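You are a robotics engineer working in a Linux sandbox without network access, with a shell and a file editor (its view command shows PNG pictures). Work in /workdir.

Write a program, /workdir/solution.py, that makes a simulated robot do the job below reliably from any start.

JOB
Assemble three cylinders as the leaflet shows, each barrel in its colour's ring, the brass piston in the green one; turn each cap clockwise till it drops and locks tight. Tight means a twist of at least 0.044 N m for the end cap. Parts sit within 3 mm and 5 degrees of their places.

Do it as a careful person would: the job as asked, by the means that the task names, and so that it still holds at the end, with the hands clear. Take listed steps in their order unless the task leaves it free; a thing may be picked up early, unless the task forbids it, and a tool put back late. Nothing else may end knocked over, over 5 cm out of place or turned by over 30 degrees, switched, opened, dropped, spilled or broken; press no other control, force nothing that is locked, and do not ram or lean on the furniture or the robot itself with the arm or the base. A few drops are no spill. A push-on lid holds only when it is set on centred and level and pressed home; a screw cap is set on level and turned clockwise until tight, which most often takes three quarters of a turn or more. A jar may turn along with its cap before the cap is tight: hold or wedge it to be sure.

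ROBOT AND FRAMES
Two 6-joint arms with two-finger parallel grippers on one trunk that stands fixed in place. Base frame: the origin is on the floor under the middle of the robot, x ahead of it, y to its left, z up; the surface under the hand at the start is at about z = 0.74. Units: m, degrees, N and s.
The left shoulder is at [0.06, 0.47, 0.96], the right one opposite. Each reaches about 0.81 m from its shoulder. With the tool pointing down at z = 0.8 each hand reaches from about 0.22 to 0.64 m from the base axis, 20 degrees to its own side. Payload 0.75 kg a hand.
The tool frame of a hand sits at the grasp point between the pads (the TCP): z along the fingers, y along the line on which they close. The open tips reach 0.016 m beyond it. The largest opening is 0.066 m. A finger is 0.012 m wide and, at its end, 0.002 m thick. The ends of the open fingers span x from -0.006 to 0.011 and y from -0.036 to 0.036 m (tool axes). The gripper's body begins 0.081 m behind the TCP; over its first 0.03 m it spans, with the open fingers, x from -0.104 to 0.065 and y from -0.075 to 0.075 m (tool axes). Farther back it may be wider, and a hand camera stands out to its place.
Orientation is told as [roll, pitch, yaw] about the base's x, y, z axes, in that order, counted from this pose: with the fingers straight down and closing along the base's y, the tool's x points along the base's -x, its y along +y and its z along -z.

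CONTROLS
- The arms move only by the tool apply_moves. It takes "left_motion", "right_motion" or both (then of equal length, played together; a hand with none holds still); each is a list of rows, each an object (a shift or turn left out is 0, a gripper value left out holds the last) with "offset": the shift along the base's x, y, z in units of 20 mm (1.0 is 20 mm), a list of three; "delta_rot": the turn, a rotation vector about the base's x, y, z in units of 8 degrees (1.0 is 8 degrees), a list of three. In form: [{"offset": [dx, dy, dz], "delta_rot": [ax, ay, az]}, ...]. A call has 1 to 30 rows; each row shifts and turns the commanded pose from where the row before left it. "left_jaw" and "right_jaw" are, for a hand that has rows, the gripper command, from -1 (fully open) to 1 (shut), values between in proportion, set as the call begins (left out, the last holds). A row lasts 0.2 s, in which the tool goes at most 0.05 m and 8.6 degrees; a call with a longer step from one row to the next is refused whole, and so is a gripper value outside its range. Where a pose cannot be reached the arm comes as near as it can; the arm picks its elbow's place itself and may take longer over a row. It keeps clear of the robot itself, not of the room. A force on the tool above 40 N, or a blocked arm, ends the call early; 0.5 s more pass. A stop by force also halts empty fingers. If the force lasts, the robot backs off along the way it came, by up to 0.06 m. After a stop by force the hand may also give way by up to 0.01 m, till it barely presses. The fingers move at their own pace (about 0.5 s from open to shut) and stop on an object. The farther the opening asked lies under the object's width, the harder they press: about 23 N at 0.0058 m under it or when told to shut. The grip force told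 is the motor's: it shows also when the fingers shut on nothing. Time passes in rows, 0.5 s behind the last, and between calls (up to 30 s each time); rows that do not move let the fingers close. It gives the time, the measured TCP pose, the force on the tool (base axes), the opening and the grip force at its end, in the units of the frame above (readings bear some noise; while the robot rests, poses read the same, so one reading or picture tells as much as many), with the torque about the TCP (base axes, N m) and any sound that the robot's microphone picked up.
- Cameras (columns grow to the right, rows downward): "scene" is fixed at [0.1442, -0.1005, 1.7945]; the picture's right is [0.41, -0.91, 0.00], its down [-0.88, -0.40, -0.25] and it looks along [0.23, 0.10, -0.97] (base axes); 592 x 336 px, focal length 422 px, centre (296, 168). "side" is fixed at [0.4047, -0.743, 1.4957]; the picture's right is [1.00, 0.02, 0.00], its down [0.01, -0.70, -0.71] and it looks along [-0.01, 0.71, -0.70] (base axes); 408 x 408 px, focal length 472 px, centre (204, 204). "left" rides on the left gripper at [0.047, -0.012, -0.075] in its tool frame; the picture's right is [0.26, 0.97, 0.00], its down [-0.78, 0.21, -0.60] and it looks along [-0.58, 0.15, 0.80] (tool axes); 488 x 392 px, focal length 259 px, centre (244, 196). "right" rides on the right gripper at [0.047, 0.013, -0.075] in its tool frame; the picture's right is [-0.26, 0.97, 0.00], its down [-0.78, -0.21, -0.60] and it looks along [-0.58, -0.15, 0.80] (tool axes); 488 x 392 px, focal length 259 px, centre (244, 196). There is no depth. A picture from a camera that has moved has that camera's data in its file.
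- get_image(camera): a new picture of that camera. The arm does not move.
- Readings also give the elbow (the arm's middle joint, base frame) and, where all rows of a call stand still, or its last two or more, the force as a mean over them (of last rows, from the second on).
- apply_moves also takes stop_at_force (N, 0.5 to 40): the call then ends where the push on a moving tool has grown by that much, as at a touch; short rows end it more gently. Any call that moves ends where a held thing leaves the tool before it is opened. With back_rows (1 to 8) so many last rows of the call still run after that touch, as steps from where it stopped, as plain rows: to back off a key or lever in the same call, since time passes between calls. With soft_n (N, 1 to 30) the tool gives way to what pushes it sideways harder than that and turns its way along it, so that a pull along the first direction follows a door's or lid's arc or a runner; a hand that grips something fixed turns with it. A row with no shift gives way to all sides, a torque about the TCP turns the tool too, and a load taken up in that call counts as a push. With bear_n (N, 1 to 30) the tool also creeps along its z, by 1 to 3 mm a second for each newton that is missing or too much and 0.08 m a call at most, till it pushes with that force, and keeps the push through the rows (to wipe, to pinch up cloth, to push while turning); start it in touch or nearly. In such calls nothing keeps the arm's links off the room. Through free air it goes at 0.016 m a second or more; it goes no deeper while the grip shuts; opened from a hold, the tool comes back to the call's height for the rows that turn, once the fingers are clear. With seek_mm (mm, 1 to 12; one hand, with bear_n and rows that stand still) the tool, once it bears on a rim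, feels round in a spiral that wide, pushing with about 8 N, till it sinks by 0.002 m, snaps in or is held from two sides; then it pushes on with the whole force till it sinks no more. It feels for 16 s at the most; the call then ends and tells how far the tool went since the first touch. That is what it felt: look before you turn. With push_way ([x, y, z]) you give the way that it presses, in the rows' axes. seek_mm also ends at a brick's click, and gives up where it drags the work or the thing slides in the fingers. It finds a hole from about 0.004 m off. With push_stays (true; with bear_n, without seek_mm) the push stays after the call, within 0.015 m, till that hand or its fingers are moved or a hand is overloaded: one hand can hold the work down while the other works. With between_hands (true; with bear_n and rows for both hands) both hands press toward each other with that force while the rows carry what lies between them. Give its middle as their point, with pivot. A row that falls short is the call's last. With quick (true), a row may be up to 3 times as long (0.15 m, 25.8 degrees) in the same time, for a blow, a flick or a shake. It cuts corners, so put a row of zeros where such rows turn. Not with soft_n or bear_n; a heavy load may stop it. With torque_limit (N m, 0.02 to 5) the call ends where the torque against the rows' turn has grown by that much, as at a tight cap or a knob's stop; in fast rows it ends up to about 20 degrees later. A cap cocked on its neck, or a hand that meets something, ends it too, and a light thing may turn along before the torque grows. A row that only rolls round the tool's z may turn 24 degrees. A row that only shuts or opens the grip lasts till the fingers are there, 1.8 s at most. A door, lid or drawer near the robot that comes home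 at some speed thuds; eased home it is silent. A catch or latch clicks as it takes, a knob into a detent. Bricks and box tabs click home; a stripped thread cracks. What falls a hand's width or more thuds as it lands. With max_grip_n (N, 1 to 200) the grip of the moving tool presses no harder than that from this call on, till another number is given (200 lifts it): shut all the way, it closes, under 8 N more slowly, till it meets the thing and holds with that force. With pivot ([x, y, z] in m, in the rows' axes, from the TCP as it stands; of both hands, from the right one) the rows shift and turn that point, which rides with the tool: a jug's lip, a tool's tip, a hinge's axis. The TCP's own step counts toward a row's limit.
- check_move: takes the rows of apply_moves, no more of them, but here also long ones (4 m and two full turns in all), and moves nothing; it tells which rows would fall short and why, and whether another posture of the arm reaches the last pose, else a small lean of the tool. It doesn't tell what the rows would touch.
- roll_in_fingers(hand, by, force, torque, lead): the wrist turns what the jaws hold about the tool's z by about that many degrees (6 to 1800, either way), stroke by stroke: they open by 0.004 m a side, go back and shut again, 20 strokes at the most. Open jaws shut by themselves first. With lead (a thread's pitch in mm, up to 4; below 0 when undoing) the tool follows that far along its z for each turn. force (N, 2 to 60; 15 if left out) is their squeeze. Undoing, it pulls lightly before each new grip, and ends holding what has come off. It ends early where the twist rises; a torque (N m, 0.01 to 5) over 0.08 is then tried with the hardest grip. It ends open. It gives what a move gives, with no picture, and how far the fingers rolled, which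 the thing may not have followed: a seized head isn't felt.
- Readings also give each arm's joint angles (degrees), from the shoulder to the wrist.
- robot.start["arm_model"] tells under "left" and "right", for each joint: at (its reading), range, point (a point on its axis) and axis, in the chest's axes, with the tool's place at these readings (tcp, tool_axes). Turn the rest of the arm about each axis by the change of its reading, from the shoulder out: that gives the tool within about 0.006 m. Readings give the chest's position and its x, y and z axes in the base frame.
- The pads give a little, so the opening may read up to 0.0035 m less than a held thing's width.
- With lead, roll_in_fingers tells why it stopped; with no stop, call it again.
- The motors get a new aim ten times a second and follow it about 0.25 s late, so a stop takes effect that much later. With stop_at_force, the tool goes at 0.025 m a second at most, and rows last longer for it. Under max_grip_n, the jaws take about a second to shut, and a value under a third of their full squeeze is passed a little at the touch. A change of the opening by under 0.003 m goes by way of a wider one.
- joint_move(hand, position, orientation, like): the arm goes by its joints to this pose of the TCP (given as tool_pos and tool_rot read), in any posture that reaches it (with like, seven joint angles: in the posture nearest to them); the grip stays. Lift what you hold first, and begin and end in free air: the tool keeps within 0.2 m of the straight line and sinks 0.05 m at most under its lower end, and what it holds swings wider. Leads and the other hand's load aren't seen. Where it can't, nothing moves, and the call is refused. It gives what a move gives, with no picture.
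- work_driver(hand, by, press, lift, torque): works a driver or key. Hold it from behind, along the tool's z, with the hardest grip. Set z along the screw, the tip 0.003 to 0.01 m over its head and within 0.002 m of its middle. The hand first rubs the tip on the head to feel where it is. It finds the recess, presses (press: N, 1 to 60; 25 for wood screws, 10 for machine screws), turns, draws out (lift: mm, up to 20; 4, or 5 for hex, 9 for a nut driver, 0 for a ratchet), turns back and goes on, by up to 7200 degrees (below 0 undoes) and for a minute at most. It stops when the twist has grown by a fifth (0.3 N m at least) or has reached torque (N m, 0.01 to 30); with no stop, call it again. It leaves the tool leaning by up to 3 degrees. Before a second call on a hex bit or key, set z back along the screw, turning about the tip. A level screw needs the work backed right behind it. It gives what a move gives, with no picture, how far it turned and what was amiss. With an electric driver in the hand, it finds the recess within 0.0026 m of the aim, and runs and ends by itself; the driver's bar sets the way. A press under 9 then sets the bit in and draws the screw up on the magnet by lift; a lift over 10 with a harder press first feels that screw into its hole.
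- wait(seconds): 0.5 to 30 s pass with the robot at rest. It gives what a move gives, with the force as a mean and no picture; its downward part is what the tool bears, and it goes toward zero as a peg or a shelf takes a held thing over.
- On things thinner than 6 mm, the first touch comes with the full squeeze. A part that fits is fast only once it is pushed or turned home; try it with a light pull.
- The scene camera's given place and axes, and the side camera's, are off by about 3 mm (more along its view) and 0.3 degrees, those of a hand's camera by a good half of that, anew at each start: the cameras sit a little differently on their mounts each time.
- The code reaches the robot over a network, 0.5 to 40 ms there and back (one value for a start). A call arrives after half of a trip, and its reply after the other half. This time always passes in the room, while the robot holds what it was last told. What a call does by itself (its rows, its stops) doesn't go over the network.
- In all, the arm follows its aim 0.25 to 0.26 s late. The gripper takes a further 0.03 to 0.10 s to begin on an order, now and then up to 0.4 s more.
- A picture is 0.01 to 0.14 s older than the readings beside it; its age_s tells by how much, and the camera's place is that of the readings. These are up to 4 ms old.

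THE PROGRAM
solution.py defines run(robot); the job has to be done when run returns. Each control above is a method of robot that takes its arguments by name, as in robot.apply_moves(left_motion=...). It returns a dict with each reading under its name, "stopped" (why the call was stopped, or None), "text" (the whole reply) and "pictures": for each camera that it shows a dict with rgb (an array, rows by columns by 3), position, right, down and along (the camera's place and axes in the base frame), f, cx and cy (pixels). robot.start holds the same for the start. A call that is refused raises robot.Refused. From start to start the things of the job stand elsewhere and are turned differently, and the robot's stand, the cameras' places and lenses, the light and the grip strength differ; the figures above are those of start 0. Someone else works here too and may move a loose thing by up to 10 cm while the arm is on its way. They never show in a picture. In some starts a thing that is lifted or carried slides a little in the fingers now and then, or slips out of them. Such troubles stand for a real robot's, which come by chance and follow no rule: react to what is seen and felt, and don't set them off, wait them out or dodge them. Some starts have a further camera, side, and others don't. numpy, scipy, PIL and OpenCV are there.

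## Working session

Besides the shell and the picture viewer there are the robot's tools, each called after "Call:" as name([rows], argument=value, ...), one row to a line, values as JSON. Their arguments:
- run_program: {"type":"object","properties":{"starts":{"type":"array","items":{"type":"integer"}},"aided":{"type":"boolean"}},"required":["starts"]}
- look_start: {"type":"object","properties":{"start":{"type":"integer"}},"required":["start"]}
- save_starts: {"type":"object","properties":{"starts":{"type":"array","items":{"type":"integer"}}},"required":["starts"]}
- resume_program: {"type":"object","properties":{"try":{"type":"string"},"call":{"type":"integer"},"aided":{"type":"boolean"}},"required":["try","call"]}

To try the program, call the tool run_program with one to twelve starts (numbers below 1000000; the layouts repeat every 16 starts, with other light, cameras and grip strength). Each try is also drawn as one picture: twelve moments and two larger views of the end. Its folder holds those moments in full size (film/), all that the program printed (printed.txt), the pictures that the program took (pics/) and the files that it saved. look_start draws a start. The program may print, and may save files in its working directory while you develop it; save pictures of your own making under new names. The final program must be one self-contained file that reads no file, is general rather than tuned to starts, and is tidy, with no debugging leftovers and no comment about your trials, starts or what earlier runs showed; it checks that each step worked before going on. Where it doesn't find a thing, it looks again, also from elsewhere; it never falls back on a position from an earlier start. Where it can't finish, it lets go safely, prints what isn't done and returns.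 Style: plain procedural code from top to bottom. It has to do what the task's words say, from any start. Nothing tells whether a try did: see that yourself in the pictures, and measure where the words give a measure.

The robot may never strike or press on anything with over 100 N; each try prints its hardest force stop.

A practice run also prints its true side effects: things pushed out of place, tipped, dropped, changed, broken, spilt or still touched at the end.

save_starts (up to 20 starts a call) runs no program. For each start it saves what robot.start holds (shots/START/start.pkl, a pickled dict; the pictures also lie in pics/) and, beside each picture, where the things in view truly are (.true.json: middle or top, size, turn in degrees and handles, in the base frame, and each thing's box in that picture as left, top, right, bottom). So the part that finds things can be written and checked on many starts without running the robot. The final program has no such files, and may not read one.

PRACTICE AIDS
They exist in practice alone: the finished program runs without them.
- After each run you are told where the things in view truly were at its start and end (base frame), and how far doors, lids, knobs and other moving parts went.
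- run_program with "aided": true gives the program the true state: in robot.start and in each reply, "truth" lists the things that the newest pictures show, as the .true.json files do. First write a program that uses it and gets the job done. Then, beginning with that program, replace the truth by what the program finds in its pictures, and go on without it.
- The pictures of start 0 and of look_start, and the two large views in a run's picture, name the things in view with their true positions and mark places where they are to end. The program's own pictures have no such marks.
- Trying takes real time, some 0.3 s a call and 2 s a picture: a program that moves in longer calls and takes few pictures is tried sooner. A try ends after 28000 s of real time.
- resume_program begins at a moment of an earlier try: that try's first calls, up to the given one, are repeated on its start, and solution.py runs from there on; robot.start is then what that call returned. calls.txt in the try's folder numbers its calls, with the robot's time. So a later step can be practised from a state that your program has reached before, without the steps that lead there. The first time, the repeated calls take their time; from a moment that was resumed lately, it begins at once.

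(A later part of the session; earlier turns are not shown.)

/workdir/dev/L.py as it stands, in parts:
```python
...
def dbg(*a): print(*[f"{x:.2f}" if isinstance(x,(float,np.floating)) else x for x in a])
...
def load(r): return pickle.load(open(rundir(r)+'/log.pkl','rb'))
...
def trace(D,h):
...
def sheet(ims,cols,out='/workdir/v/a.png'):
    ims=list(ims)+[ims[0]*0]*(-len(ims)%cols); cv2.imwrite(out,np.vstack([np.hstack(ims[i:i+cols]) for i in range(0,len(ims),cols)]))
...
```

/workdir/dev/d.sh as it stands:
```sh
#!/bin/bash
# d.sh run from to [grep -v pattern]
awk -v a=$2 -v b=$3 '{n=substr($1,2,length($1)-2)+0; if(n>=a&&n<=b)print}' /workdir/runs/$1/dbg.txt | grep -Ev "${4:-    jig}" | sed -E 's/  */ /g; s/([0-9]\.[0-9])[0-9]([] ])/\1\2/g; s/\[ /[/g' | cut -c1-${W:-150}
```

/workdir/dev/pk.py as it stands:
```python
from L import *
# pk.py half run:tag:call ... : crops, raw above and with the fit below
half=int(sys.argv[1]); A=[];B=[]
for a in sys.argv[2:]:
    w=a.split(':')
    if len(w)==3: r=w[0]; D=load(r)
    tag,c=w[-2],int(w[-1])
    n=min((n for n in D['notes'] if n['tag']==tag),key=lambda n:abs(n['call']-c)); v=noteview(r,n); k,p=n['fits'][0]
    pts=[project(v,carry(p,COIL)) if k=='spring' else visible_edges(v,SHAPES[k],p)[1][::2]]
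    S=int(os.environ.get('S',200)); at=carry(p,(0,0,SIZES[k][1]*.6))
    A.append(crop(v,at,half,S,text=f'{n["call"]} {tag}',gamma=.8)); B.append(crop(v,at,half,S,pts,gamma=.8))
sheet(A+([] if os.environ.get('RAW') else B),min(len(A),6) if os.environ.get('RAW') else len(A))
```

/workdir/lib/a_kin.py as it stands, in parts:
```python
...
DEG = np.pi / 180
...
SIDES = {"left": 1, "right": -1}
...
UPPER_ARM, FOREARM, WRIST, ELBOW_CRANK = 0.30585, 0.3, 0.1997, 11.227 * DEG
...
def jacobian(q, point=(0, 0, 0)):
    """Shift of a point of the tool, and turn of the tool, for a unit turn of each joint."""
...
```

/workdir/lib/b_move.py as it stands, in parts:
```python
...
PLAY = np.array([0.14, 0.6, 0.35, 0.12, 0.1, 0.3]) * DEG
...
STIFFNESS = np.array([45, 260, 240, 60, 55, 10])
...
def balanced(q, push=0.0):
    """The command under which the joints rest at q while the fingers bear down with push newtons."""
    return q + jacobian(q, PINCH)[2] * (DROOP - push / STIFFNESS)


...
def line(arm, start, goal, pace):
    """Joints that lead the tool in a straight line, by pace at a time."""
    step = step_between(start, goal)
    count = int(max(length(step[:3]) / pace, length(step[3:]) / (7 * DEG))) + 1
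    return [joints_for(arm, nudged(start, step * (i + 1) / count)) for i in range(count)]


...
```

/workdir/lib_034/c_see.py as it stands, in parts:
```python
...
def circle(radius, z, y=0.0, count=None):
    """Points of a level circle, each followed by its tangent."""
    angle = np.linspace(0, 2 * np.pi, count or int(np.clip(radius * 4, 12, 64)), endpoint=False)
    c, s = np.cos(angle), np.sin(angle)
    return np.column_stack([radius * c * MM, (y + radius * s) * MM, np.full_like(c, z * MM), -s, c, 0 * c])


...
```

```bash
cd /workdir/dev; W=150 ./d.sh 035_start1 250 292 'jig|slides|unsettled|axis|gap'; W=150 ./d.sh 035_start1 418 440 'jig|slides|unsettled|axis|gap'; W=150 ./d.sh 035_start1 475 515 'jig|slides|unsettled|axis|gap'
```

```text
[256] plan brass piston [737.2 -236.4 740. ] right tilt 52.0 yaw 30.0 cost 17.6 False
[259] examine brass piston 0.6 [-3.1 0.4 -0. ] lean 0.0 T<piston 734,-235,751 y76 t0>
[259] TROUBLE the brass piston is not where it was
[262] STEP brass piston green
[264] plan brass piston [736.3 -237.0 740. ] right tilt 52.0 yaw 40.0 cost 17.2 False
[267] examine brass piston 0.5 [-2.0 0.6 -0. ] lean 0.1 T<piston 734,-235,751 y76 t0>
[269] examine brass piston 0.4 [0.4 1.0 -0. ] lean 0.0 T<piston 734,-235,751 y76 t0>
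[274] at grip [-0.7 -0.2 -0.7 0.5 0.3 -0.1]
[275] closed 6.10
[277] held 0.4 [-1.2 -0.0 0. -0. 2.2 0. ] lean 2.7 T<piston 733,-235,777 y77 t0>
[277] set down [380. -68. 740.]
[280] held 0.4 [-0.9 -0.0 0. -0. 0.3 0. ] lean 1.7 T<piston 378,-67,769 y9 t3>
[287] lower 6 [0.1 0.1 6.9] 1 T<piston 378,-67,751 y9 t1>
[290] STEP brass piston green
[290] plan brass piston [377.8 -68.7 740. ] right tilt -20.0 yaw 110.0 cost 0.0 True
[292] examine brass piston 0.5 [-0.4 0.3 -0. ] lean 0.1 T<piston 378,-67,751 y9 t0>
[418] inner 0.1 0.0 T<spring 521,-1,769 y99 t0>
[418] STEP spring green
[418] plan spring [204.1 -282.7 740. ] right tilt -27.0 yaw 20.0 cost 0.0 True
[421] examine spring 0.1 [-1.9 -15.3 0. ] lean 0.3 T<spring 500,-217,750 y-150 t22>
[421] TROUBLE the spring is not where it was
[424] STEP spring green
[424] plan spring [527.7 -257.9 740. ] right tilt -27.0 yaw 310.0 cost 0.0 True
[426] examine spring 0.2 [-3.9 -0.3 0. ] lean 0.5 T<spring 500,-217,750 y-150 t22>
[426] TROUBLE the spring is not where it was
[429] STEP spring green
[429] plan spring [584.9 34.4 740. ] left tilt -40.0 yaw 150.0 cost 6.5 True
[433] examine spring 0.9 [0.3 0.5 0. ] lean 0.1 T<spring 585,34,748 y-6 t0>
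[435] examine spring 0.8 [-0.6 0.2 0. ] lean 0.2 T<spring 585,34,748 y-6 t0>
[439] at grip [-0.1 -0.2 0.2 0.2 -0.2 -0.3]
[440] closed 14.70
[475] inner 0.1 0.0 T<spring 520,-80,769 y-7 t0>
[475] STEP spring white
[475] plan spring [524.0 -173.6 754.0] right tilt 0.0 yaw 290.0 cost 39.7 True
[478] examine spring 0.3 [8. 5.2 0. ] lean 0.3 T<spring 500,-217,750 y-150 t22>
[478] TROUBLE the spring is not where it was
[481] STEP spring white
[490] plan spring [528.6 -257.0 740.0] right tilt -20.0 yaw 320.0 cost 0.0 True
[493] examine spring 0.2 [2.4 11.6 -0. ] lean 0.2 T<spring 500,-217,750 y-150 t22>
[493] TROUBLE the spring is not where it was
[496] STEP spring white
[498] plan spring [239.7 -252.8 740.0] right tilt -27.0 yaw 50.0 cost 0.0 True
[500] examine spring 0.1 [-11.8 -16.3 -0. ] lean 0.1 T<spring 500,-217,750 y-150 t22>
[500] TROUBLE the spring is not where it was
[503] STEP spring white
[505] plan spring [505.3 -216. 740.0] right tilt -10.0 yaw 270.0 cost 4.6 True
[507] examine spring 0.5 [-3.9 -1.2 0. ] lean 0.1 T<spring 500,-217,750 y-150 t22>
[509] examine spring 0.4 [-0.4 0. 0. ] lean 0.1 T<spring 500,-217,750 y-150 t22>
[512] at grip [-0.1 -0.7 -0.1 0.1 0.2 0.0]
[513] closed 14.90
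[515] held 0.6 [0. 0. 0. 0. 0. 0.] lean 3.0 T<spring 501,-217,781 y-147 t2>
```

```bash
cd /workdir/dev; W=150 ./d.sh 035_start13 502 520 'slides'; python3 - <<'EOF'
from L import *
import re
# at each cap nudge: tips' read height above the plate, tilt, roll
for d in sorted(glob.glob('/workdir/runs/03[345]*')):
    D=load(d); out=[]
    for l in open(d+'/dbg.txt'):
        if 'unsettled' in l: out.append(np.round(np.array(re.findall(r'\[([^\]]*)\]',l)[1].split(),float)[:5],1))
    if '035' in d: print(d[14:],*out[:9])
D=load('035_start13')
for i in range(503,518):
    n,k,r=D['log'][i-1]; print(i,n,len(k.get('right_motion',[])),r.get('right_tool_pos'),r.get('right_tool_rot'),r.get('right_grip_width'),r.get('right_force'),[(t['centre'],t['tilt']) for t in r.get('truth',[]) if t['name']=='end cap' and t['centre'][1]>-.1])
EOF
python3 pk.py 70 035_start13:outer:445 outer:502 outer:525 outer:549
```

```text
[502] jig left 0.8 [-0.3 -0.0 0.1 0.0 -0.0 0.0]
[502] cap 0.8 [1.6 -1.2 2.6 -4.4 -4.6 -0. ] T<cap 471,49,783 y48 t6> T<barrel 470,50,766 y-148 t0>
[505] jig right 0.7 [0.5 -1.7 0.4 0.0 -0.3 -0.0]
[516] unsettled [-1.9 -1.8 -1.0 0.2 0.9 -0.8 ]
[517] NOTE n14
[518] STOPPED stopped in row 1 (right hand): the held thing left the tool; the commanded pose is now the measured one
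[519] TROUBLE stopped in row 1 (right hand): the held thing left the tool; the commanded pose is now the measured one
035_start1 [-1.1  2.  -0.4  0.2  0.2] [ 0.2  1.  -0.7  0.2 -0.1] [-0.6 -0.3 -1.9 -0.1 -0.5] [-0.3 -1.2 -0.  -0.  -0.1] [ 0.6 -0.8  0.9 -0.6 -0.1] [-0.9  0.4  0.5  0.4  0.3]
035_start12 [-0.1 -0.5  1.9 -0.8  0.3] [ 1.5  0.3  0.7 -0.3  0.6] [-0.6  1.5 -1.2 -0.1  0.5] [ 0.2  1.2  0.3 -0.1 -0.2] [-1.  -0.4 -2.  -0.3 -0.3] [ 0.4 -0.6 -0.6  0.4  0.3] [-1.4 -0.4  0.4  0.3  0.6] [-0.8 -0.3 -0.5 -0.1  0.2] [-0.4 -0.1  0.9  0.1  0.8]
035_start13 [-1.5 -1.  -1.5  0.2  0.4] [-0.4  0.4 -0.2  0.2  0. ] [ 0.2 -0.8 -0.3 -0.  -0.3] [-1.9 -1.8 -1.1  0.3  0.9] [-2.1  3.3 -1.7  0.7  0. ] [-1.5  1.8 -2.4  0.   0.4] [-0.2 -1.5  5.  -0.7  0.1] [-0.4  0.7 -0.6  0.2 -0.4] [-2.8  3.4 -2.6  0.7  0.3]
035_start6 [ 1.8  1.4  2.9  0.2 -0.1] [ 0.8  1.9  3.   0.  -0. ] [ 0.7 -0.9 -0.2 -0.1  0.1] [ 0.5  1.1  0.7 -0.2  0.2] [ 0.4  0.1  1.1  0.4 -0.1] [-0.2  0.3  0.9 -0.1  0. ] [-0.7  1.1 -0.1 -0.4 -0.3]
503 apply_moves 0 [0.3715, -0.4379, 1.038] [3.1, -0.1, -1.8] 0.0463 [-0.3, 0.4, -0.5] [([0.471, 0.049, 0.783], 6)]
504 apply_moves 23 [0.4703, 0.0498, 0.8208] [3.9, -30.3, 46.2] 0.0582 [-3.4, -5.5, -0.2] [([0.471, 0.049, 0.783], 6)]
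505 get_image 0 None None None None [([0.471, 0.049, 0.783], 6)]
506 apply_moves 9 [0.4698, 0.0494, 0.8018] [3.8, -30.3, 46.4] 0.0582 [-0.9, -1.1, 1.1] [([0.471, 0.049, 0.783], 6)]
507 apply_moves 1 [0.4709, 0.0467, 0.7978] [3.4, -30.4, 47.2] 0.0582 [2.9, 3.9, -0.4] [([0.471, 0.049, 0.783], 6)]
508 apply_moves 1 [0.4728, 0.049, 0.8026] [4.1, -30.8, 45.6] 0.0582 [-1.1, -1.1, -1.1] [([0.471, 0.049, 0.783], 6)]
509 apply_moves 1 [0.4743, 0.0493, 0.8031] [3.2, -31.3, 46.9] 0.0582 [3.6, 4.9, -1.2] [([0.471, 0.049, 0.783], 6)]
510 apply_moves 1 [0.4729, 0.0466, 0.7995] [3.8, -30.6, 45.5] 0.0582 [3.9, 5.7, -1.6] [([0.471, 0.049, 0.783], 6)]
511 apply_moves 1 [0.4741, 0.0477, 0.8027] [3.3, -30.9, 46.4] 0.0582 [1.0, 2.2, -1.5] [([0.471, 0.049, 0.783], 6)]
512 apply_moves 1 [0.4741, 0.0496, 0.8063] [4.3, -31.4, 45.2] 0.0582 [4.0, 4.8, -1.7] [([0.471, 0.049, 0.783], 6)]
513 apply_moves 1 [0.4736, 0.0489, 0.8049] [3.4, -30.9, 46.6] 0.0582 [-4.0, -4.7, 0.7] [([0.471, 0.049, 0.783], 6)]
514 apply_moves 1 [0.4736, 0.049, 0.8048] [4.1, -30.9, 45.4] 0.0582 [1.4, 1.7, -0.9] [([0.471, 0.049, 0.783], 6)]
515 apply_moves 1 [0.4737, 0.0481, 0.8027] [3.1, -31.0, 46.9] 0.0582 [2.4, 4.1, -0.5] [([0.471, 0.049, 0.783], 6)]
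516 apply_moves 1 [0.474, 0.0488, 0.8055] [4.1, -30.9, 45.0] 0.0582 [-0.7, -2.1, 0.0] [([0.471, 0.049, 0.783], 6)]
517 apply_moves 8 [0.4818, 0.0472, 0.8121] [4.2, -31.8, 44.2] 0.0148 [1.9, -1.8, 2.6] [([0.467, 0.052, 0.785], 15)]
```

View /workdir/v/a.png

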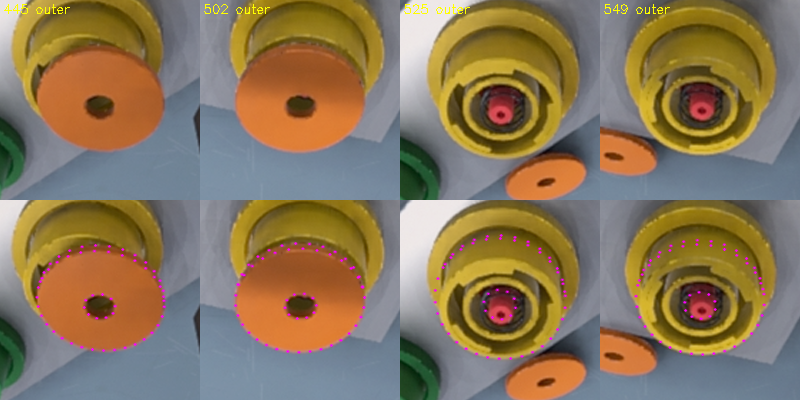

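```bash
cd /workdir/dev; cat > jt.py <<'EOF'
from L import *
D=load(sys.argv[1]); h=sys.argv[2]; a,b=int(sys.argv[3]),int(sys.argv[4]); q0=None
for t in trace(D,h):
    if a<=t['i']<=b:
        if q0 is None: q0=t['q']; print(q0/DEG)
        print(t['i'],'%.1f'%t['r']['time_s'],'c',(t['c']-balanced(q0))/DEG,'q',(t['q']-q0)/DEG,'tau',t['tau'][:3])
EOF
python3 jt.py 035_start13 right 506 518; python3 jt.py 035_start13 right 420 440; grep -n "unsettled" ../runs/035_start6/dbg.txt | head -3; grep -n "unsettled" ../runs/035_start12/dbg.txt | head -2
```

```text
[51.33 55.29 55.8   2.11 38.48  2.6 ]
506 712.5 c [-0.41  0.13  1.45  0.05 -1.08  0.  ] q [0. 0. 0. 0. 0. 0.] tau [-0.03 -0.44  0.04]
507 713.2 c [-0.61 -0.71  2.13  0.16 -1.7  -1.06] q [-0.25 -0.    0.86  0.21 -0.94 -1.1 ] tau [ 0.08 -0.44 -1.14]
508 713.9 c [-0.25 -0.91  0.82 -0.15 -1.53  1.18] q [-0.22 -0.02  0.08 -0.02 -0.62  0.49] tau [0.16 0.92 0.8 ]
509 714.6 c [-0.21 -1.18  1.42 -0.43 -1.73 -0.51] q [-0.23 -0.02  0.14 -0.4  -1.12 -0.39] tau [ 0.11 -0.12 -1.2 ]
510 715.4 c [-0.22 -1.48  2.04 -0.47 -1.7   1.57] q [-0.24 -0.05  0.69 -0.59 -1.    1.  ] tau [ 0.37 -0.13 -1.42]
511 716.1 c [-0.24 -1.64  0.7  -0.35 -1.39 -0.33] q [-0.25 -0.1   0.23 -0.7  -0.73  0.3 ] tau [0.32 0.72 0.01]
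512 716.9 c [-0.25 -1.86  1.22 -0.12 -1.54  1.71] q [-0.24 -0.4   0.31 -0.18 -1.08  0.9 ] tau [-0.07  0.21 -1.03]
513 717.6 c [-0.24  0.15  0.28 -0.27 -0.84 -0.37] q [-0.22 -0.16 -0.08 -0.33 -0.37 -0.12] tau [0.07 0.46 1.41]
514 718.5 c [-0.23 -0.78  1.   -0.31 -1.2   1.62] q [-0.22 -0.15 -0.09 -0.3  -0.41  0.88] tau [ 0.03  0.28 -0.25]
515 719.2 c [-0.21 -0.98  1.72 -0.4  -1.56 -0.36] q [-0.22 -0.15  0.36 -0.59 -0.92 -0.2 ] tau [ 0.42 -0.46 -1.18]
516 720.0 c [-0.21 -1.01  0.35 -0.33 -1.04  1.66] q [-0.21 -0.18 -0.17 -0.58 -0.29  1.42] tau [-0.45  0.27  0.53]
517 726.7 c [-0.21 -1.01  0.35 -0.33 -1.04  1.66] q [-0.79 -0.42 -0.68 -0.69 -0.47  1.63] tau [-1.76 -1.74 -0.99]
518 727.8 c [-0.93 -1.03 -1.05 -0.83 -0.59  1.96] q [-0.88 -0.46 -1.54 -1.01  0.01  1.58] tau [-0.64 -3.18 -2.1 ]
[ 46.29  57.47  49.27  23.51  48.26 -37.08]
420 582.2 c [-0.33  0.02  1.79  0.37 -1.07 -0.39] q [0. 0. 0. 0. 0. 0.] tau [ 0.02 -0.89 -0.68]
422 583.1 c [ 0.   -0.76  2.66  0.1  -1.72 -0.92] q [-0.01  0.06  1.26 -0.36 -1.21 -0.11] tau [-0.26 -0.05 -0.91]
423 583.8 c [-0.01 -1.07  1.27  0.04 -1.58  1.48] q [-0.01  0.01  0.86 -0.39 -1.12  1.3 ] tau [0.52 1.09 0.81]
424 584.5 c [-0.   -1.26  0.87 -0.14 -1.25 -0.2 ] q [ 0.   -0.07  0.34 -0.79 -0.77  0.8 ] tau [-0.06  1.07  0.94]
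425 585.2 c [-0.   -1.53  1.51  0.06 -1.42  1.8 ] q [-0.01 -0.03  0.2  -0.28 -0.82  1.47] tau [-0.11  0.34 -0.89]
426 586.0 c [-0.02 -1.8   2.18 -0.01 -1.52 -0.34] q [-0.01 -0.22  0.94 -0.2  -0.98 -0.1 ] tau [-0.28  0.71 -1.11]
427 586.7 c [-0.01 -0.2   0.89 -0.2  -1.38  1.5 ] q [ 0.01 -0.22  0.59 -0.69 -0.83  1.62] tau [0.24 0.62 1.24]
428 587.4 c [ 0.   -0.21  0.58 -0.29 -0.98 -0.02] q [-0.01 -0.22  0.28 -0.78 -0.62  0.59] tau [0.13 0.4  1.16]
429 588.3 c [-0.02 -0.83  1.28 -0.04 -1.27  1.68] q [ 0.   -0.21  0.3  -0.47 -0.89  1.2 ] tau [-0.28 -0.45 -0.76]
430 589.4 c [ 0.   -1.04  1.97 -0.03 -1.41 -0.44] q [-0.01 -0.26  0.58 -0.72 -0.66  0.62] tau [-0.02 -0.01 -0.35]
431 590.1 c [-0.02 -0.24  0.54 -0.11 -1.03  2.01] q [ 0.   -0.23  0.36 -0.66 -0.76  1.91] tau [-0.25  0.52  1.1 ]
432 590.8 c [ 0.    0.3   0.35 -0.21 -0.73  0.8 ] q [ 0.01  0.14 -0.51 -0.5  -0.11  1.2 ] tau [0.26 0.2  0.89]
433 591.5 c [ 0.01  0.65 -0.47 -0.53 -0.36  3.3 ] q [ 0.03  0.43 -0.79 -0.89 -0.18  3.2 ] tau [0.43 1.16 1.82]
434 592.2 c [ 0.03  0.96 -0.8  -0.67  0.05  1.35] q [ 0.01  0.64 -1.23 -1.08  0.44  2.02] tau [ 0.13 -0.55  0.6 ]
435 593.0 c [ 0.    1.18 -1.27 -0.8   0.46  3.68] q [ 0.01  1.1  -2.01 -1.38  1.03  3.86] tau [0.31 0.47 1.46]
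436 593.7 c [-0.    1.61 -1.98 -0.8   0.79  1.82] q [ 0.02  1.42 -2.52 -1.11  1.4   2.46] tau [0.22 0.37 1.2 ]
437 594.4 c [ 0.02  1.92 -2.46 -1.04  1.14  4.13] q [ 0.01  1.91 -3.34 -1.47  1.85  4.08] tau [0.   0.03 1.24]
438 595.1 c [ 0.02  2.44 -3.37 -1.2   1.62  2.24] q [ 0.03  2.45 -4.19 -1.78  2.32  2.91] tau [0.09 0.15 1.21]
439 595.8 c [ 0.03  2.97 -4.18 -1.31  2.1   4.54] q [ 0.01  2.71 -4.55 -1.96  2.36  4.6 ] tau [-0.02  1.16  1.78]
440 596.6 c [ 0.01  2.7  -4.55 -1.96  2.35  4.62] q [ 0.02  2.86 -5.11 -2.31  2.86  4.9 ] tau [0.07 0.65 1.17]
129:[241]    unsettled [ 1.75  1.42  2.91  0.16 -0.06 -0.84]
159:[304]    unsettled [ 0.75  1.86  2.99  0.04 -0.01 -0.82]
255:[503]    unsettled [ 0.69 -0.91 -0.21 -0.08  0.14 -0.82]
268:[574]    unsettled [-0.08 -0.5   1.88 -0.85  0.28  0.67]
270:[580]    unsettled [ 1.46  0.3   0.68 -0.32  0.59  0.71]
```

```bash
cd /workdir/dev; cat > bias.py <<'EOF'
from L import *
for d in sorted(sum([glob.glob('/workdir/runs/%s*'%a) for a in sys.argv[2:]],[])):
    D=load(d); h=sys.argv[1]; T=trace(D,h)
    B=np.array([jacobian(t['q'])@(t['c']-balanced(t['q'])+t['tau']/STIFFNESS) for t in T])/U
    print(d[14:],' | '.join('%d: %.0f %.0f %.0f'%(T[i]['i'],*np.median(B[i:i+50,:3],0)) for i in range(0,len(T)-20,50)))
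EOF
python3 bias.py right 035 034_start1 033_start1; python3 - <<'EOF'
from L import *
import collections,re
C=collections.Counter()
for d in glob.glob('/workdir/runs/03[345]*'):
    for n,k,r in load(d)['log']:
        if not isinstance(r,str):
            for l in r['text'].split('\n'):
                if not re.match(r'(left|right|time|chest)',l): C[re.sub(r'-?[\d.]+','#',l)[:170]]+=1
for k,v in C.most_common(12): print(v,k)
EOF
```

```text
033_start1 3: -0 -3 -6 | 89: -2 -2 -6 | 169: 0 0 -0
033_start10 3: 2 -1 -1 | 175: -5 2 -7 | 231: 0 1 -4 | 287: 1 1 -1 | 347: -1 -3 -7 | 405: -0 1 -1 | 465: 1 -0 -5 | 577: -0 -1 -6 | 631: -1 -0 -4 | 690: -0 -1 -4
033_start11 3: 0 -2 -7 | 245: -1 -2 -6 | 343: -1 -1 -5 | 536: 1 2 4 | 656: -3 -0 -7 | 711: 0 -0 -7
034_start1 3: -1 -2 -7 | 90: -2 -1 -6 | 180: -1 -0 1
034_start12 3: -1 0 -4 | 172: -0 -0 -4 | 232: -2 -1 -5 | 289: 2 1 0 | 402: 1 1 -1 | 463: 0 0 -3 | 568: 0 1 -1 | 624: -2 -1 -4
034_start13 3: -1 -1 -2 | 168: 1 -3 -7 | 275: 0 -0 -2 | 335: -3 -1 -8 | 393: 1 -2 2
034_start14 3: -1 -1 -6 | 216: -1 -1 -5 | 316: 1 -2 -5 | 376: -1 -1 -5 | 571: -3 -0 -5 | 627: -0 -2 -3
034_start15 3: -0 0 -3 | 126: 1 1 -3 | 189: -1 -0 -2 | 249: -1 0 -4 | 306: -1 -2 -6 | 366: 1 1 1 | 428: 2 -2 -5 | 482: -1 -1 -5 | 541: -0 -1 -4 | 599: -2 -1 -4
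035_start1 3: -0 -0 -5 | 89: -1 -1 -6 | 176: -0 -0 -2 | 291: 0 -0 -3 | 352: -1 0 -4 | 424: -1 -1 -2 | 523: -1 -1 -6 | 580: 0 -2 -2 | 691: 1 0 1 | 747: 0 0 -1 | 802: 1 0 -1 | 861: -0 1 2 | 919: -1 -2 -4
035_start12 3: -1 0 -2 | 154: -3 0 -4 | 213: -0 0 -4 | 271: 1 -0 -2 | 381: 0 1 -2 | 443: -1 -3 -6 | 555: -0 -1 1 | 696: 0 1 -0 | 771: -0 -1 0 | 827: 0 0 3 | 883: 1 1 -1 | 939: 0 -1 0 | 999: 1 -0 -1
035_start13 3: -1 -1 -3 | 165: -0 -3 -5 | 264: -0 -1 -4 | 350: -2 0 -2 | 413: 0 -1 2 | 560: 1 0 -1 | 700: 0 0 -3
035_start6 3: -1 0 -5 | 89: -2 -1 -5 | 147: -0 -1 -5 | 217: -1 0 -2 | 275: 0 -1 -3 | 331: -0 -0 -3 | 391: 0 -1 -1 | 451: -2 -2 -6 | 552: 1 1 -0 | 660: -1 0 -0 | 716: 1 2 1 | 770: 0 0 1 | 831: 1 1 1 | 888: 2 1 5 | 944: 2 -1 0
2420 taken
1 stopped in row # (left hand): the held thing left the tool; the commanded pose is now the measured one
1 stopped in row # (right hand): the held thing left the tool; the commanded pose is now the measured one
```

```bash
cd /workdir/dev; cat plot.py | head -20; cat > bias.py <<'EOF'
from L import *
ims=[]
for d in sorted(sum([glob.glob('/workdir/runs/%s'%a) for a in sys.argv[2:]],[])):
    D=load(d); h=sys.argv[1]; T=trace(D,h); row=[]
    for j in (1,2,4):
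        im=np.full((200,520,3),255,np.uint8)
        for y in (-1,0,1): cv2.line(im,(0,100-50*y),(520,100-50*y),(200,200,200))
        for t in T:
            b=(t['c']-t['q']+t['tau']/STIFFNESS)[j]/DEG; one=len(t['k'].get(h+'_motion',[]))==1
            cv2.circle(im,(t['i']//2,int(100-50*b)),1,(0,0,255) if one else (200,0,0),-1)
            if j<3: im[int(np.clip(190-t['q'][j]/DEG-30*(j==1),0,199)),min(t['i']//2,519)]=(0,160,0)
        cv2.putText(im,d[14:]+' j%d'%j,(3,13),0,.42,(0,0,0),1); ims.append(im)
sheet(ims,3)
EOF
python3 bias.py right 035_start13 035_start6 035_start12 034_start15
```

```text
import numpy as np, cv2
def plot(rows,names,out='/workdir/v/a.png',W=1400,H=95):
    ims=[]
    for ys,n in zip(rows,names):
        ys=np.atleast_2d(ys); lo,hi=np.percentile(ys,[.5,99.5]); im=np.full((H,W,3),255,np.uint8); Y=lambda y:(H-6-(y-lo)/(hi-lo+1e-9)*(H-12))
        cv2.line(im,(0,int(Y(0))),(W,int(Y(0))),(200,200,200)); cv2.line(im,(0,H-1),(W,H-1),(0,0,0))
        for y,c in zip(ys,[(200,0,0),(0,0,220),(0,150,0)]):
            cv2.polylines(im,[np.c_[np.linspace(0,W-1,len(y)),Y(y)].astype(np.int32)],False,c,1,cv2.LINE_AA)
        cv2.putText(im,f'{n} {lo:.2f}..{hi:.2f}',(4,13),0,.45,(0,100,0),1); ims.append(im)
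    cv2.imwrite(out,np.vstack(ims))
```

View /workdir/v/a.png

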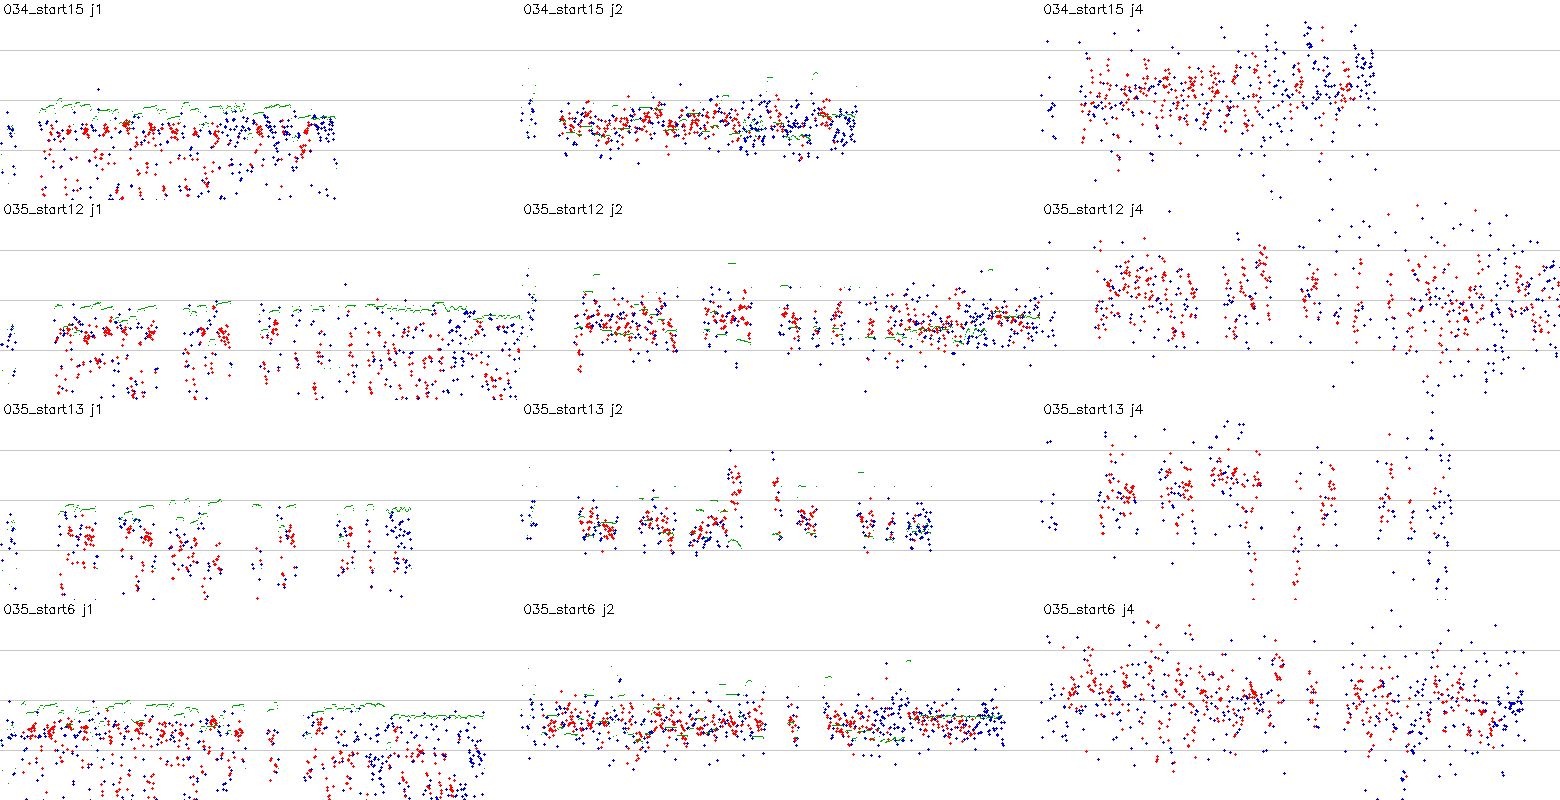

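```bash
cd /workdir/dev; cat > t43.py <<'EOF'
from L import *
X=[]
for k,d in enumerate(sorted(glob.glob('/workdir/runs/03[345]*'))):
    D=load(d)
    for h in SIDES:
        T=trace(D,h); prev=None
        for a,t in zip(T,T[1:]):
            rows=t['k'].get(h+'_motion',[])
            if len(rows)<4 or rows[-1] or not rows[-3] or t['r'][h+'_force'][2]>9: continue
            P=np.vstack([a['c'],t['path']]); side=np.zeros(6)
            for s in np.diff(P,axis=0): side=np.clip(side+s/(.1*DEG),-1,1)
            e=(t['c']-balanced(t['q'])-side*PLAY)/DEG
            if prev is not None: X.append(np.r_[e,prev[0],abs(t['q']-prev[1]).max()/DEG,side,prev[2],t['q']/DEG,k,h=='left'])
            prev=(e,t['q'],side)
X=np.array(X); near=X[:,12]<12; print(len(X),near.sum())
for j in range(6):
    for nm,m in (('near',near),('far',~near)):
        A=np.c_[X[m,6+j],X[m,13+j],X[m,19+j],np.ones(m.sum())]; w=np.linalg.lstsq(A,X[m,j],rcond=None)[0]
        print(j,nm,'rms %.2f'%np.sqrt(np.mean(X[m,j]**2)),'-> %.2f'%np.std(X[m,j]-A@w),w,'p99 %.2f %.2f'%(np.percentile(abs(X[m,j]),99),np.percentile(abs(X[m,j]-A@w),99)),end='   ')
    print()
for lo in range(30,130,10):
    m=(X[:,27]>=lo)&(X[:,27]<lo+10)
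    if m.any(): print(lo,m.sum(),X[m][:,[1,2,4]].mean(0),X[m][:,[1,2,4]].std(0))
m=X[:,27]<60
print(np.round(X[m][np.argsort(-X[m,2])][:12][:,[31,32,1,2,4,15,25,26,27,28,29]],1))
EOF
python3 t43.py
```

```text
3634 1805
0 near rms 0.14 -> 0.11 [ 0.39  0.02  0.05 -0.01] p99 0.35 0.28   0 far rms 0.16 -> 0.15 [0.05 0.06 0.   0.  ] p99 0.45 0.43   
1 near rms 0.33 -> 0.22 [ 0.24  0.21 -0.02 -0.15] p99 0.86 0.59   1 far rms 0.34 -> 0.33 [ 0.11  0.08 -0.02 -0.08] p99 1.08 1.08   
2 near rms 0.32 -> 0.30 [ 0.27 -0.01  0.01 -0.  ] p99 1.10 0.96   2 far rms 0.39 -> 0.39 [ 0.05 -0.02  0.   -0.04] p99 1.23 1.20   
3 near rms 0.19 -> 0.18 [ 0.28 -0.01  0.02 -0.01] p99 0.68 0.58   3 far rms 0.19 -> 0.19 [ 0.02 -0.02  0.   -0.  ] p99 0.63 0.62   
4 near rms 0.27 -> 0.26 [ 0.27 -0.02  0.01 -0.01] p99 0.82 0.75   4 far rms 0.27 -> 0.26 [ 0.02 -0.04  0.01  0.  ] p99 0.79 0.79   
5 near rms 0.25 -> 0.24 [ 0.23 -0.02  0.03  0.01] p99 0.75 0.69   5 far rms 0.28 -> 0.27 [ 0.02 -0.04  0.01  0.01] p99 0.79 0.78   
40 179 [-0.15  0.13 -0.12] [0.41 0.62 0.44]
50 1230 [-0.07 -0.05  0.01] [0.32 0.39 0.28]
60 733 [-0.12 -0.06  0.01] [0.32 0.36 0.27]
70 484 [-0.17 -0.06  0.01] [0.3  0.29 0.25]
80 298 [-0.17 -0.03  0.04] [0.27 0.31 0.23]
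90 182 [-0.23 -0.02  0.02] [0.26 0.27 0.21]
100 320 [ 0.02  0.01 -0.04] [0.25 0.24 0.2 ]
110 103 [-0.2  -0.07  0.01] [0.21 0.2  0.2 ]
120 88 [0.13 0.05 0.05] [0.34 0.24 0.23]
[[ 18.    1.   -1.1   2.   -0.8  -1.  -58.8  55.9  48.8  17.   62.1]
 [ 19.    1.   -0.6   1.7  -0.6  -1.  -54.1  62.8  48.1  41.8  51.9]
 [ 19.    1.   -1.1   1.6  -1.2  -1.  -54.1  60.7  45.7  38.9  56.4]
 [ 19.    0.   -0.7   1.5  -1.1  -1.   51.3  53.7  55.1   1.9  40.8]
 [ 10.    1.   -0.4   1.5  -1.   -1.  -46.9  30.7  52.8 -15.   73.8]
 [ 19.    1.   -0.5   1.5  -0.8  -0.4 -54.   62.6  48.5  41.1  52. ]
 [ 19.    0.   -0.6   1.4  -1.    1.   46.3  57.5  49.3  23.5  48.3]
 [ 19.    1.   -0.8   1.4  -1.3  -1.  -49.5  55.5  47.3  12.8  71.6]
 [ 19.    1.   -1.3   1.4  -1.   -1.  -54.1  60.7  46.   38.7  56.2]
 [ 19.    1.   -1.2   1.4  -1.1  -1.  -54.   60.5  46.9  38.3  56.1]
 [ 19.    1.   -0.5   1.3  -0.9   0.4 -54.   62.7  48.4  41.1  52.1]
 [ 19.    1.   -0.6   1.3  -0.9  -0.4 -54.1  59.9  48.   40.   54.6]]
```

```bash
cd /workdir/dev; cat > t44.py <<'EOF'
from L import *
D=load(sys.argv[1]); h=sys.argv[2]; T=trace(D,h); out=[]
for a,t in zip(T,T[1:]):
    rows=t['k'].get(h+'_motion',[])
    if len(rows)<4 or rows[-1] or not rows[-3] or not int(sys.argv[3])<t['i']<int(sys.argv[4]): continue
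    P=np.vstack([a['c'],t['path']]); side=np.zeros(6)
    for s in np.diff(P,axis=0): side=np.clip(side+s/(.1*DEG),-1,1)
    e=(t['c']-balanced(t['q'])-side*PLAY); w=jacobian(t['q'],(0,0,-WRIST))@e/U
    out.append('%d w%.0f e%.0f: %.1f %.1f|%.1f %.1f'%(t['i'],t['q'][0]/DEG,t['q'][2]/DEG,*w[:2],*w[3:5]))
print('; '.join(out))
EOF
python3 t44.py 035_start13 right 335 680; echo; python3 t44.py 035_start13 left 190 680
```

```text
338 w17 e56: 1.0 1.4|0.2 0.1; 340 w17 e57: 0.5 1.9|-0.4 0.8; 342 w17 e56: -0.7 1.6|0.1 0.7; 350 w17 e57: -0.2 0.1|0.3 0.1; 352 w42 e80: 3.4 0.7|0.0 -0.1; 355 w42 e80: 1.6 0.4|-0.6 0.5; 366 w42 e79: -0.6 -0.1|-0.2 -0.4; 367 w43 e79: -2.0 1.2|-0.5 0.6; 369 w30 e52: 1.2 1.1|0.1 -0.2; 371 w30 e53: 1.2 -0.6|-0.5 0.8; 374 w30 e52: 0.1 0.1|-0.4 0.6; 378 w30 e53: 0.3 0.3|-0.3 0.2; 380 w31 e89: -0.8 2.1|-0.1 -0.0; 383 w31 e90: -0.9 2.5|-0.2 0.3; 395 w31 e89: -0.7 -0.2|-0.3 0.2; 396 w31 e80: 1.8 -1.4|-0.3 0.1; 398 w47 e64: 0.1 1.7|-0.4 -0.4; 400 w42 e78: 1.2 -1.2|0.0 -0.6; 402 w42 e78: 2.0 -1.5|-0.1 -0.3; 407 w42 e78: 0.8 -0.1|-0.4 -0.2; 414 w42 e78: 0.7 0.3|0.2 -0.5; 417 w46 e49: -2.3 0.1|0.2 0.1; 420 w46 e49: -0.3 -3.1|0.1 0.0; 442 w46 e42: -0.7 -1.2|0.5 -0.2; 443 w4 e104: -1.9 -1.4|0.1 -0.4; 504 w51 e55: -0.5 -3.4|0.4 -0.0; 506 w51 e56: 0.7 -3.4|0.3 -0.2; 522 w50 e52: -0.0 -1.2|0.2 -0.0; 523 w4 e104: -0.2 -0.8|-0.1 -0.0; 554 w38 e92: 0.1 1.1|0.1 -0.3; 556 w33 e104: 0.6 -1.6|0.3 -0.5; 558 w33 e104: 1.2 -1.8|0.0 0.0; 562 w33 e104: 0.8 -1.0|0.2 -0.3; 570 w33 e104: 0.2 -0.4|0.1 -0.4; 572 w51 e57: -0.8 1.0|-0.5 0.1; 575 w52 e57: -1.8 1.7|0.1 0.0; 591 w52 e55: -0.9 -0.8|0.5 -0.4; 592 w4 e103: -1.0 -1.6|-0.0 -0.1; 674 w43 e80: 0.2 0.0|0.4 -0.7; 676 w32 e117: 0.3 -1.6|0.1 -0.2; 678 w32 e117: 1.0 -1.6|0.1 -0.3

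195 w-41 e49: 0.9 0.8|-0.1 0.5; 197 w-41 e49: -0.6 -0.6|0.2 0.1; 200 w-41 e48: -0.0 0.2|0.1 0.3; 204 w-41 e49: -0.2 -0.1|-0.2 -0.2; 206 w-48 e55: 0.3 0.5|-0.8 -0.3; 209 w-48 e58: 0.2 0.3|-0.1 -0.0; 234 w-48 e57: -0.1 -0.5|-0.2 -0.1; 235 w-48 e54: -0.3 -0.3|-0.1 0.1; 237 w-8 e104: 0.3 -1.7|0.3 0.0; 311 w-50 e52: 0.7 1.2|-0.1 -0.2; 313 w-50 e54: 0.3 0.1|-0.0 0.2; 317 w-50 e52: -1.1 -0.6|-0.6 -0.3; 318 w-39 e66: -1.0 -0.2|-0.1 -0.2; 320 w-50 e51: 0.1 -0.4|0.1 -0.2; 322 w-50 e51: -0.7 -0.7|0.2 0.2; 334 w-49 e49: 0.4 0.8|-0.6 -0.5; 335 w-39 e66: -0.5 -0.0|-0.3 0.0; 337 w-8 e104: -0.6 0.0|-0.2 -0.1; 444 w-47 e64: 1.8 0.9|0.1 -0.1; 446 w-47 e57: 0.4 -1.3|-0.0 -0.1; 448 w-47 e57: -0.9 -0.9|-0.0 0.2; 462 w-47 e56: -1.6 -0.4|-0.9 -0.4; 463 w-47 e64: 0.7 1.5|-0.3 -0.1; 465 w-48 e56: -1.4 -0.5|-0.3 -0.2; 467 w-48 e57: -1.9 -0.9|-0.0 0.0; 473 w-48 e56: 0.4 -0.1|-0.6 -0.2; 474 w-48 e64: -1.4 -0.8|-0.2 -0.2; 476 w-47 e57: 0.6 -0.4|0.0 -0.3; 478 w-47 e57: 1.1 1.1|0.1 0.2; 481 w-46 e54: -1.1 -0.7|-0.1 -0.1; 488 w-46 e53: 0.1 0.2|-0.6 -0.4; 489 w-45 e60: -0.2 0.6|-0.2 -0.2; 491 w-54 e53: -0.8 -0.9|0.3 0.0; 493 w-54 e53: -2.1 -0.9|0.2 0.1; 500 w-54 e51: -0.9 0.0|-0.4 -0.5; 501 w-52 e57: 1.5 0.5|-0.4 -0.0; 503 w-9 e104: 1.2 1.2|-0.2 0.0; 524 w-47 e63: 1.2 3.8|-0.5 -0.1; 526 w-54 e44: -1.4 0.8|0.1 -0.2; 528 w-54 e44: -2.3 0.3|-0.2 -0.5; 540 w-53 e61: -0.4 2.3|0.1 -0.4; 547 w-53 e59: -1.2 0.8|-0.5 -0.7; 548 w-51 e56: -0.6 2.2|-0.4 -0.6; 552 w-51 e52: -1.7 1.5|-0.7 -0.9; 553 w-9 e103: -0.5 2.7|-0.4 -0.2; 593 w-47 e64: 2.8 2.9|-0.4 0.0; 595 w-54 e57: -0.9 1.1|-0.2 -0.3; 597 w-54 e57: -1.3 1.1|0.1 -0.2; 609 w-51 e68: -1.6 2.1|-0.2 0.0; 616 w-51 e66: -1.1 0.9|-0.6 -0.5; 617 w-50 e61: -0.6 1.4|-0.6 -0.4; 619 w-50 e48: -1.0 1.3|-0.3 -0.5; 629 w-50 e47: -2.2 1.3|-0.4 -0.5; 631 w-50 e49: -1.7 -0.7|-0.2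 -0.4; 642 w-50 e49: -0.6 1.9|-0.2 -0.1; 643 w-50 e49: -2.4 0.9|2.8 3.0; 654 w-46 e50: 0.9 1.0|-0.4 0.2; 655 w-50 e48: -0.9 1.1|-0.5 -0.3; 657 w-50 e49: -1.9 0.4|-0.2 -0.2; 658 w-50 e49: -1.8 0.9|-0.1 -0.2; 659 w-50 e49: -1.8 1.0|2.9 3.0; 670 w-46 e49: 0.6 2.2|-0.9 -0.1; 671 w-45 e60: 1.4 2.9|-0.7 0.2; 673 w-8 e103: -1.2 0.6|-0.3 -0.5
```

```bash
cd /workdir/dev; cat > t45.py <<'EOF'
from L import *
TT=[trace(load(d),h) for d in sorted(glob.glob('/workdir/runs/03[345]*')) for h in SIDES]
for K in (160,240,400,800,1e9):
  for g in (.25,.4,.6):
    X=[]
    for T in TT:
        b=0
        for a,t in zip(T,T[1:]):
            b+=g*((a['c']-balanced(a['q']))[2]+a['tau'][2]/K-b)
            if len(t['path'])==1 and any('motion' in k for k in t['k']): X.append(((t['c']-balanced(a['q']))[2]/DEG,b/DEG,(t['q']-a['q'])[2]/DEG))
    X=np.array(X); dz=lambda x,p:np.sign(x)*np.maximum(abs(x)-p,0)
    best=min((np.std(X[:,2]-k*dz(X[:,0]-w*X[:,1]-o,p)),w,p,k,o) for w in (0,.5,.75,1) for p in (.1,.2,.3,.4) for k in (.6,.8,1) for o in (-.1,0,.1))
    base=min((np.std(X[:,2]-k*dz(X[:,0]-o,p)),p,k,o) for p in (.1,.2,.3,.4) for k in (.4,.6,.8,1) for o in (-.1,0,.1))
    print(K,g,len(X),'%.3f'%best[0],best[1:],'base %.3f'%base[0],base[1:],'b %.2f+-%.2f'%(X[:,1].mean(),X[:,1].std()))
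EOF
python3 t45.py
```

```text
160 0.25 5999 0.097 (1, 0.3, 0.8, 0) base 0.116 (0.3, 0.6, 0.1) b 0.05+-0.19
160 0.4 5999 0.098 (0.75, 0.3, 0.8, 0) base 0.116 (0.3, 0.6, 0.1) b 0.06+-0.21
160 0.6 5999 0.100 (0.75, 0.3, 0.8, 0) base 0.116 (0.3, 0.6, 0.1) b 0.06+-0.24
240 0.25 5999 0.098 (1, 0.3, 0.8, 0) base 0.116 (0.3, 0.6, 0.1) b 0.04+-0.16
240 0.4 5999 0.099 (0.75, 0.3, 0.8, 0) base 0.116 (0.3, 0.6, 0.1) b 0.04+-0.19
240 0.6 5999 0.101 (0.75, 0.3, 0.8, 0) base 0.116 (0.3, 0.6, 0.1) b 0.05+-0.21
400 0.25 5999 0.099 (1, 0.3, 0.8, 0) base 0.116 (0.3, 0.6, 0.1) b 0.03+-0.15
400 0.4 5999 0.100 (0.75, 0.3, 0.8, 0) base 0.116 (0.3, 0.6, 0.1) b 0.03+-0.17
400 0.6 5999 0.103 (0.75, 0.3, 0.8, 0) base 0.116 (0.3, 0.6, 0.1) b 0.03+-0.19
800 0.25 5999 0.100 (1, 0.4, 0.8, 0) base 0.116 (0.3, 0.6, 0.1) b 0.02+-0.15
800 0.4 5999 0.102 (0.75, 0.3, 0.8, 0) base 0.116 (0.3, 0.6, 0.1) b 0.02+-0.17
800 0.6 5999 0.104 (0.75, 0.4, 0.8, 0) base 0.116 (0.3, 0.6, 0.1) b 0.03+-0.19
1000000000.0 0.25 5999 0.101 (1, 0.4, 0.8, 0) base 0.116 (0.3, 0.6, 0.1) b 0.01+-0.16
1000000000.0 0.4 5999 0.103 (0.75, 0.4, 0.8, 0) base 0.116 (0.3, 0.6, 0.1) b 0.01+-0.17
1000000000.0 0.6 5999 0.106 (0.5, 0.4, 0.8, 0) base 0.116 (0.3, 0.6, 0.1) b 0.02+-0.19
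```

```bash
cd /workdir/dev; W=140 ./d.sh 035_start13 822 860 'jig|slides|unsettled|axis|gap'; grep -h "examine brass" ../runs/03[45]*/dbg.txt | awk '{print $5}' | sort | tr '\n' ' '; echo; grep -h "examine red" ../runs/03[45]*/dbg.txt | awk '{print $5}' | sort | head -20| tr '\n' ' '; echo;  grep -h "examine spring" ../runs/03[45]*/dbg.txt | awk '{print $4}' | sort | head -30| tr '\n' ' '; S=190 python3 pk.py 50 035_start1:examine:259 examine:267 examine:269 held:277 examine:292 examine:507 035_start13:examine:833 examine:840
```

```text
[822] cap 0.7 [-0.7 -0.2 -0.1 -0.3 0.1 -0. ] T<cap 470,-30,779 y158 t0> T<barrel 470,-30,766 y-91 t0>
[822] LOCKED green T<cap 470,-30,779 y158 t0> T<barrel 470,-30,766 y-91 t0>
[822] STEP cap white
[827] examine cap 0.4 [-0.6 -0.3 2.3] lean 17.5 T<cap 527,22,748 y125 t18>
[827] lug error 48.06
[827] plan cap [523.9 21.4 742.4] left tilt 30.0 yaw 350.0 cost 13.4 False
[829] examine cap 0.8 [-3.5 2.2 1.7] lean 17.5 T<cap 527,22,748 y125 t18>
[829] plan cap [520.3 23.7 744.2] left tilt 36.0 yaw 0.0 cost 12.2 False
[831] examine cap 0.8 [-0.3 -0.1 0.1] lean 17.5 T<cap 527,22,748 y125 t18>
[833] examine cap 0.6 [0.4 0.1 0.1] lean 17.4 T<cap 527,22,748 y125 t18>
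[833] TROUBLE the cap is not where it was
[836] STEP cap white
[840] examine cap 0.4 [1.3 -1.4 2.2] lean 16.3 T<cap 527,22,748 y125 t18>
[840] TROUBLE the cap is not where it was
[843] STEP cap white
[847] examine cap 0.6 [-2.0 1.1 4.8] lean 17.9 T<cap 527,22,748 y125 t18>
[847] lug error 48.45
[847] plan cap [520.7 23.2 744.6] left tilt 36.0 yaw 0.0 cost 12.1 False
[849] examine cap 0.8 [-0.7 0.2 -0.1] lean 17.7 T<cap 527,22,748 y125 t18>
[851] examine cap 0.6 [0.4 0.2 0.0] lean 17.4 T<cap 527,22,748 y125 t18>
[851] TROUBLE the cap is not where it was
[854] STEP cap white
[858] examine cap 0.4 [2.2 -1.4 1.4] lean 17.7 T<cap 527,22,748 y125 t18>
[858] TROUBLE the cap is not where it was
0.00 0.46 0.57 0.57 0.58 0.61 0.62 0.65 0.66 0.68 0.68 0.68 0.69 0.71 0.71 0.72 0.72 0.72 0.72 0.72 0.74 0.77 0.79 0.82 0.82 0.82 0.84 0.89 
0.66 0.67 0.68 0.68 0.70 0.71 0.73 0.73 0.73 0.73 0.74 0.75 0.76 0.76 0.77 0.77 0.78 0.78 0.78 0.78 
0.03 0.12 0.12 0.27 0.27 0.35 0.46 0.57 0.80 0.81 0.82 0.83 0.83 0.84 0.84 0.85 0.85 0.85 0.85 0.85 0.86 0.86 0.86 0.86 0.86 0.87 0.87 0.87 0.87 0.88 
```

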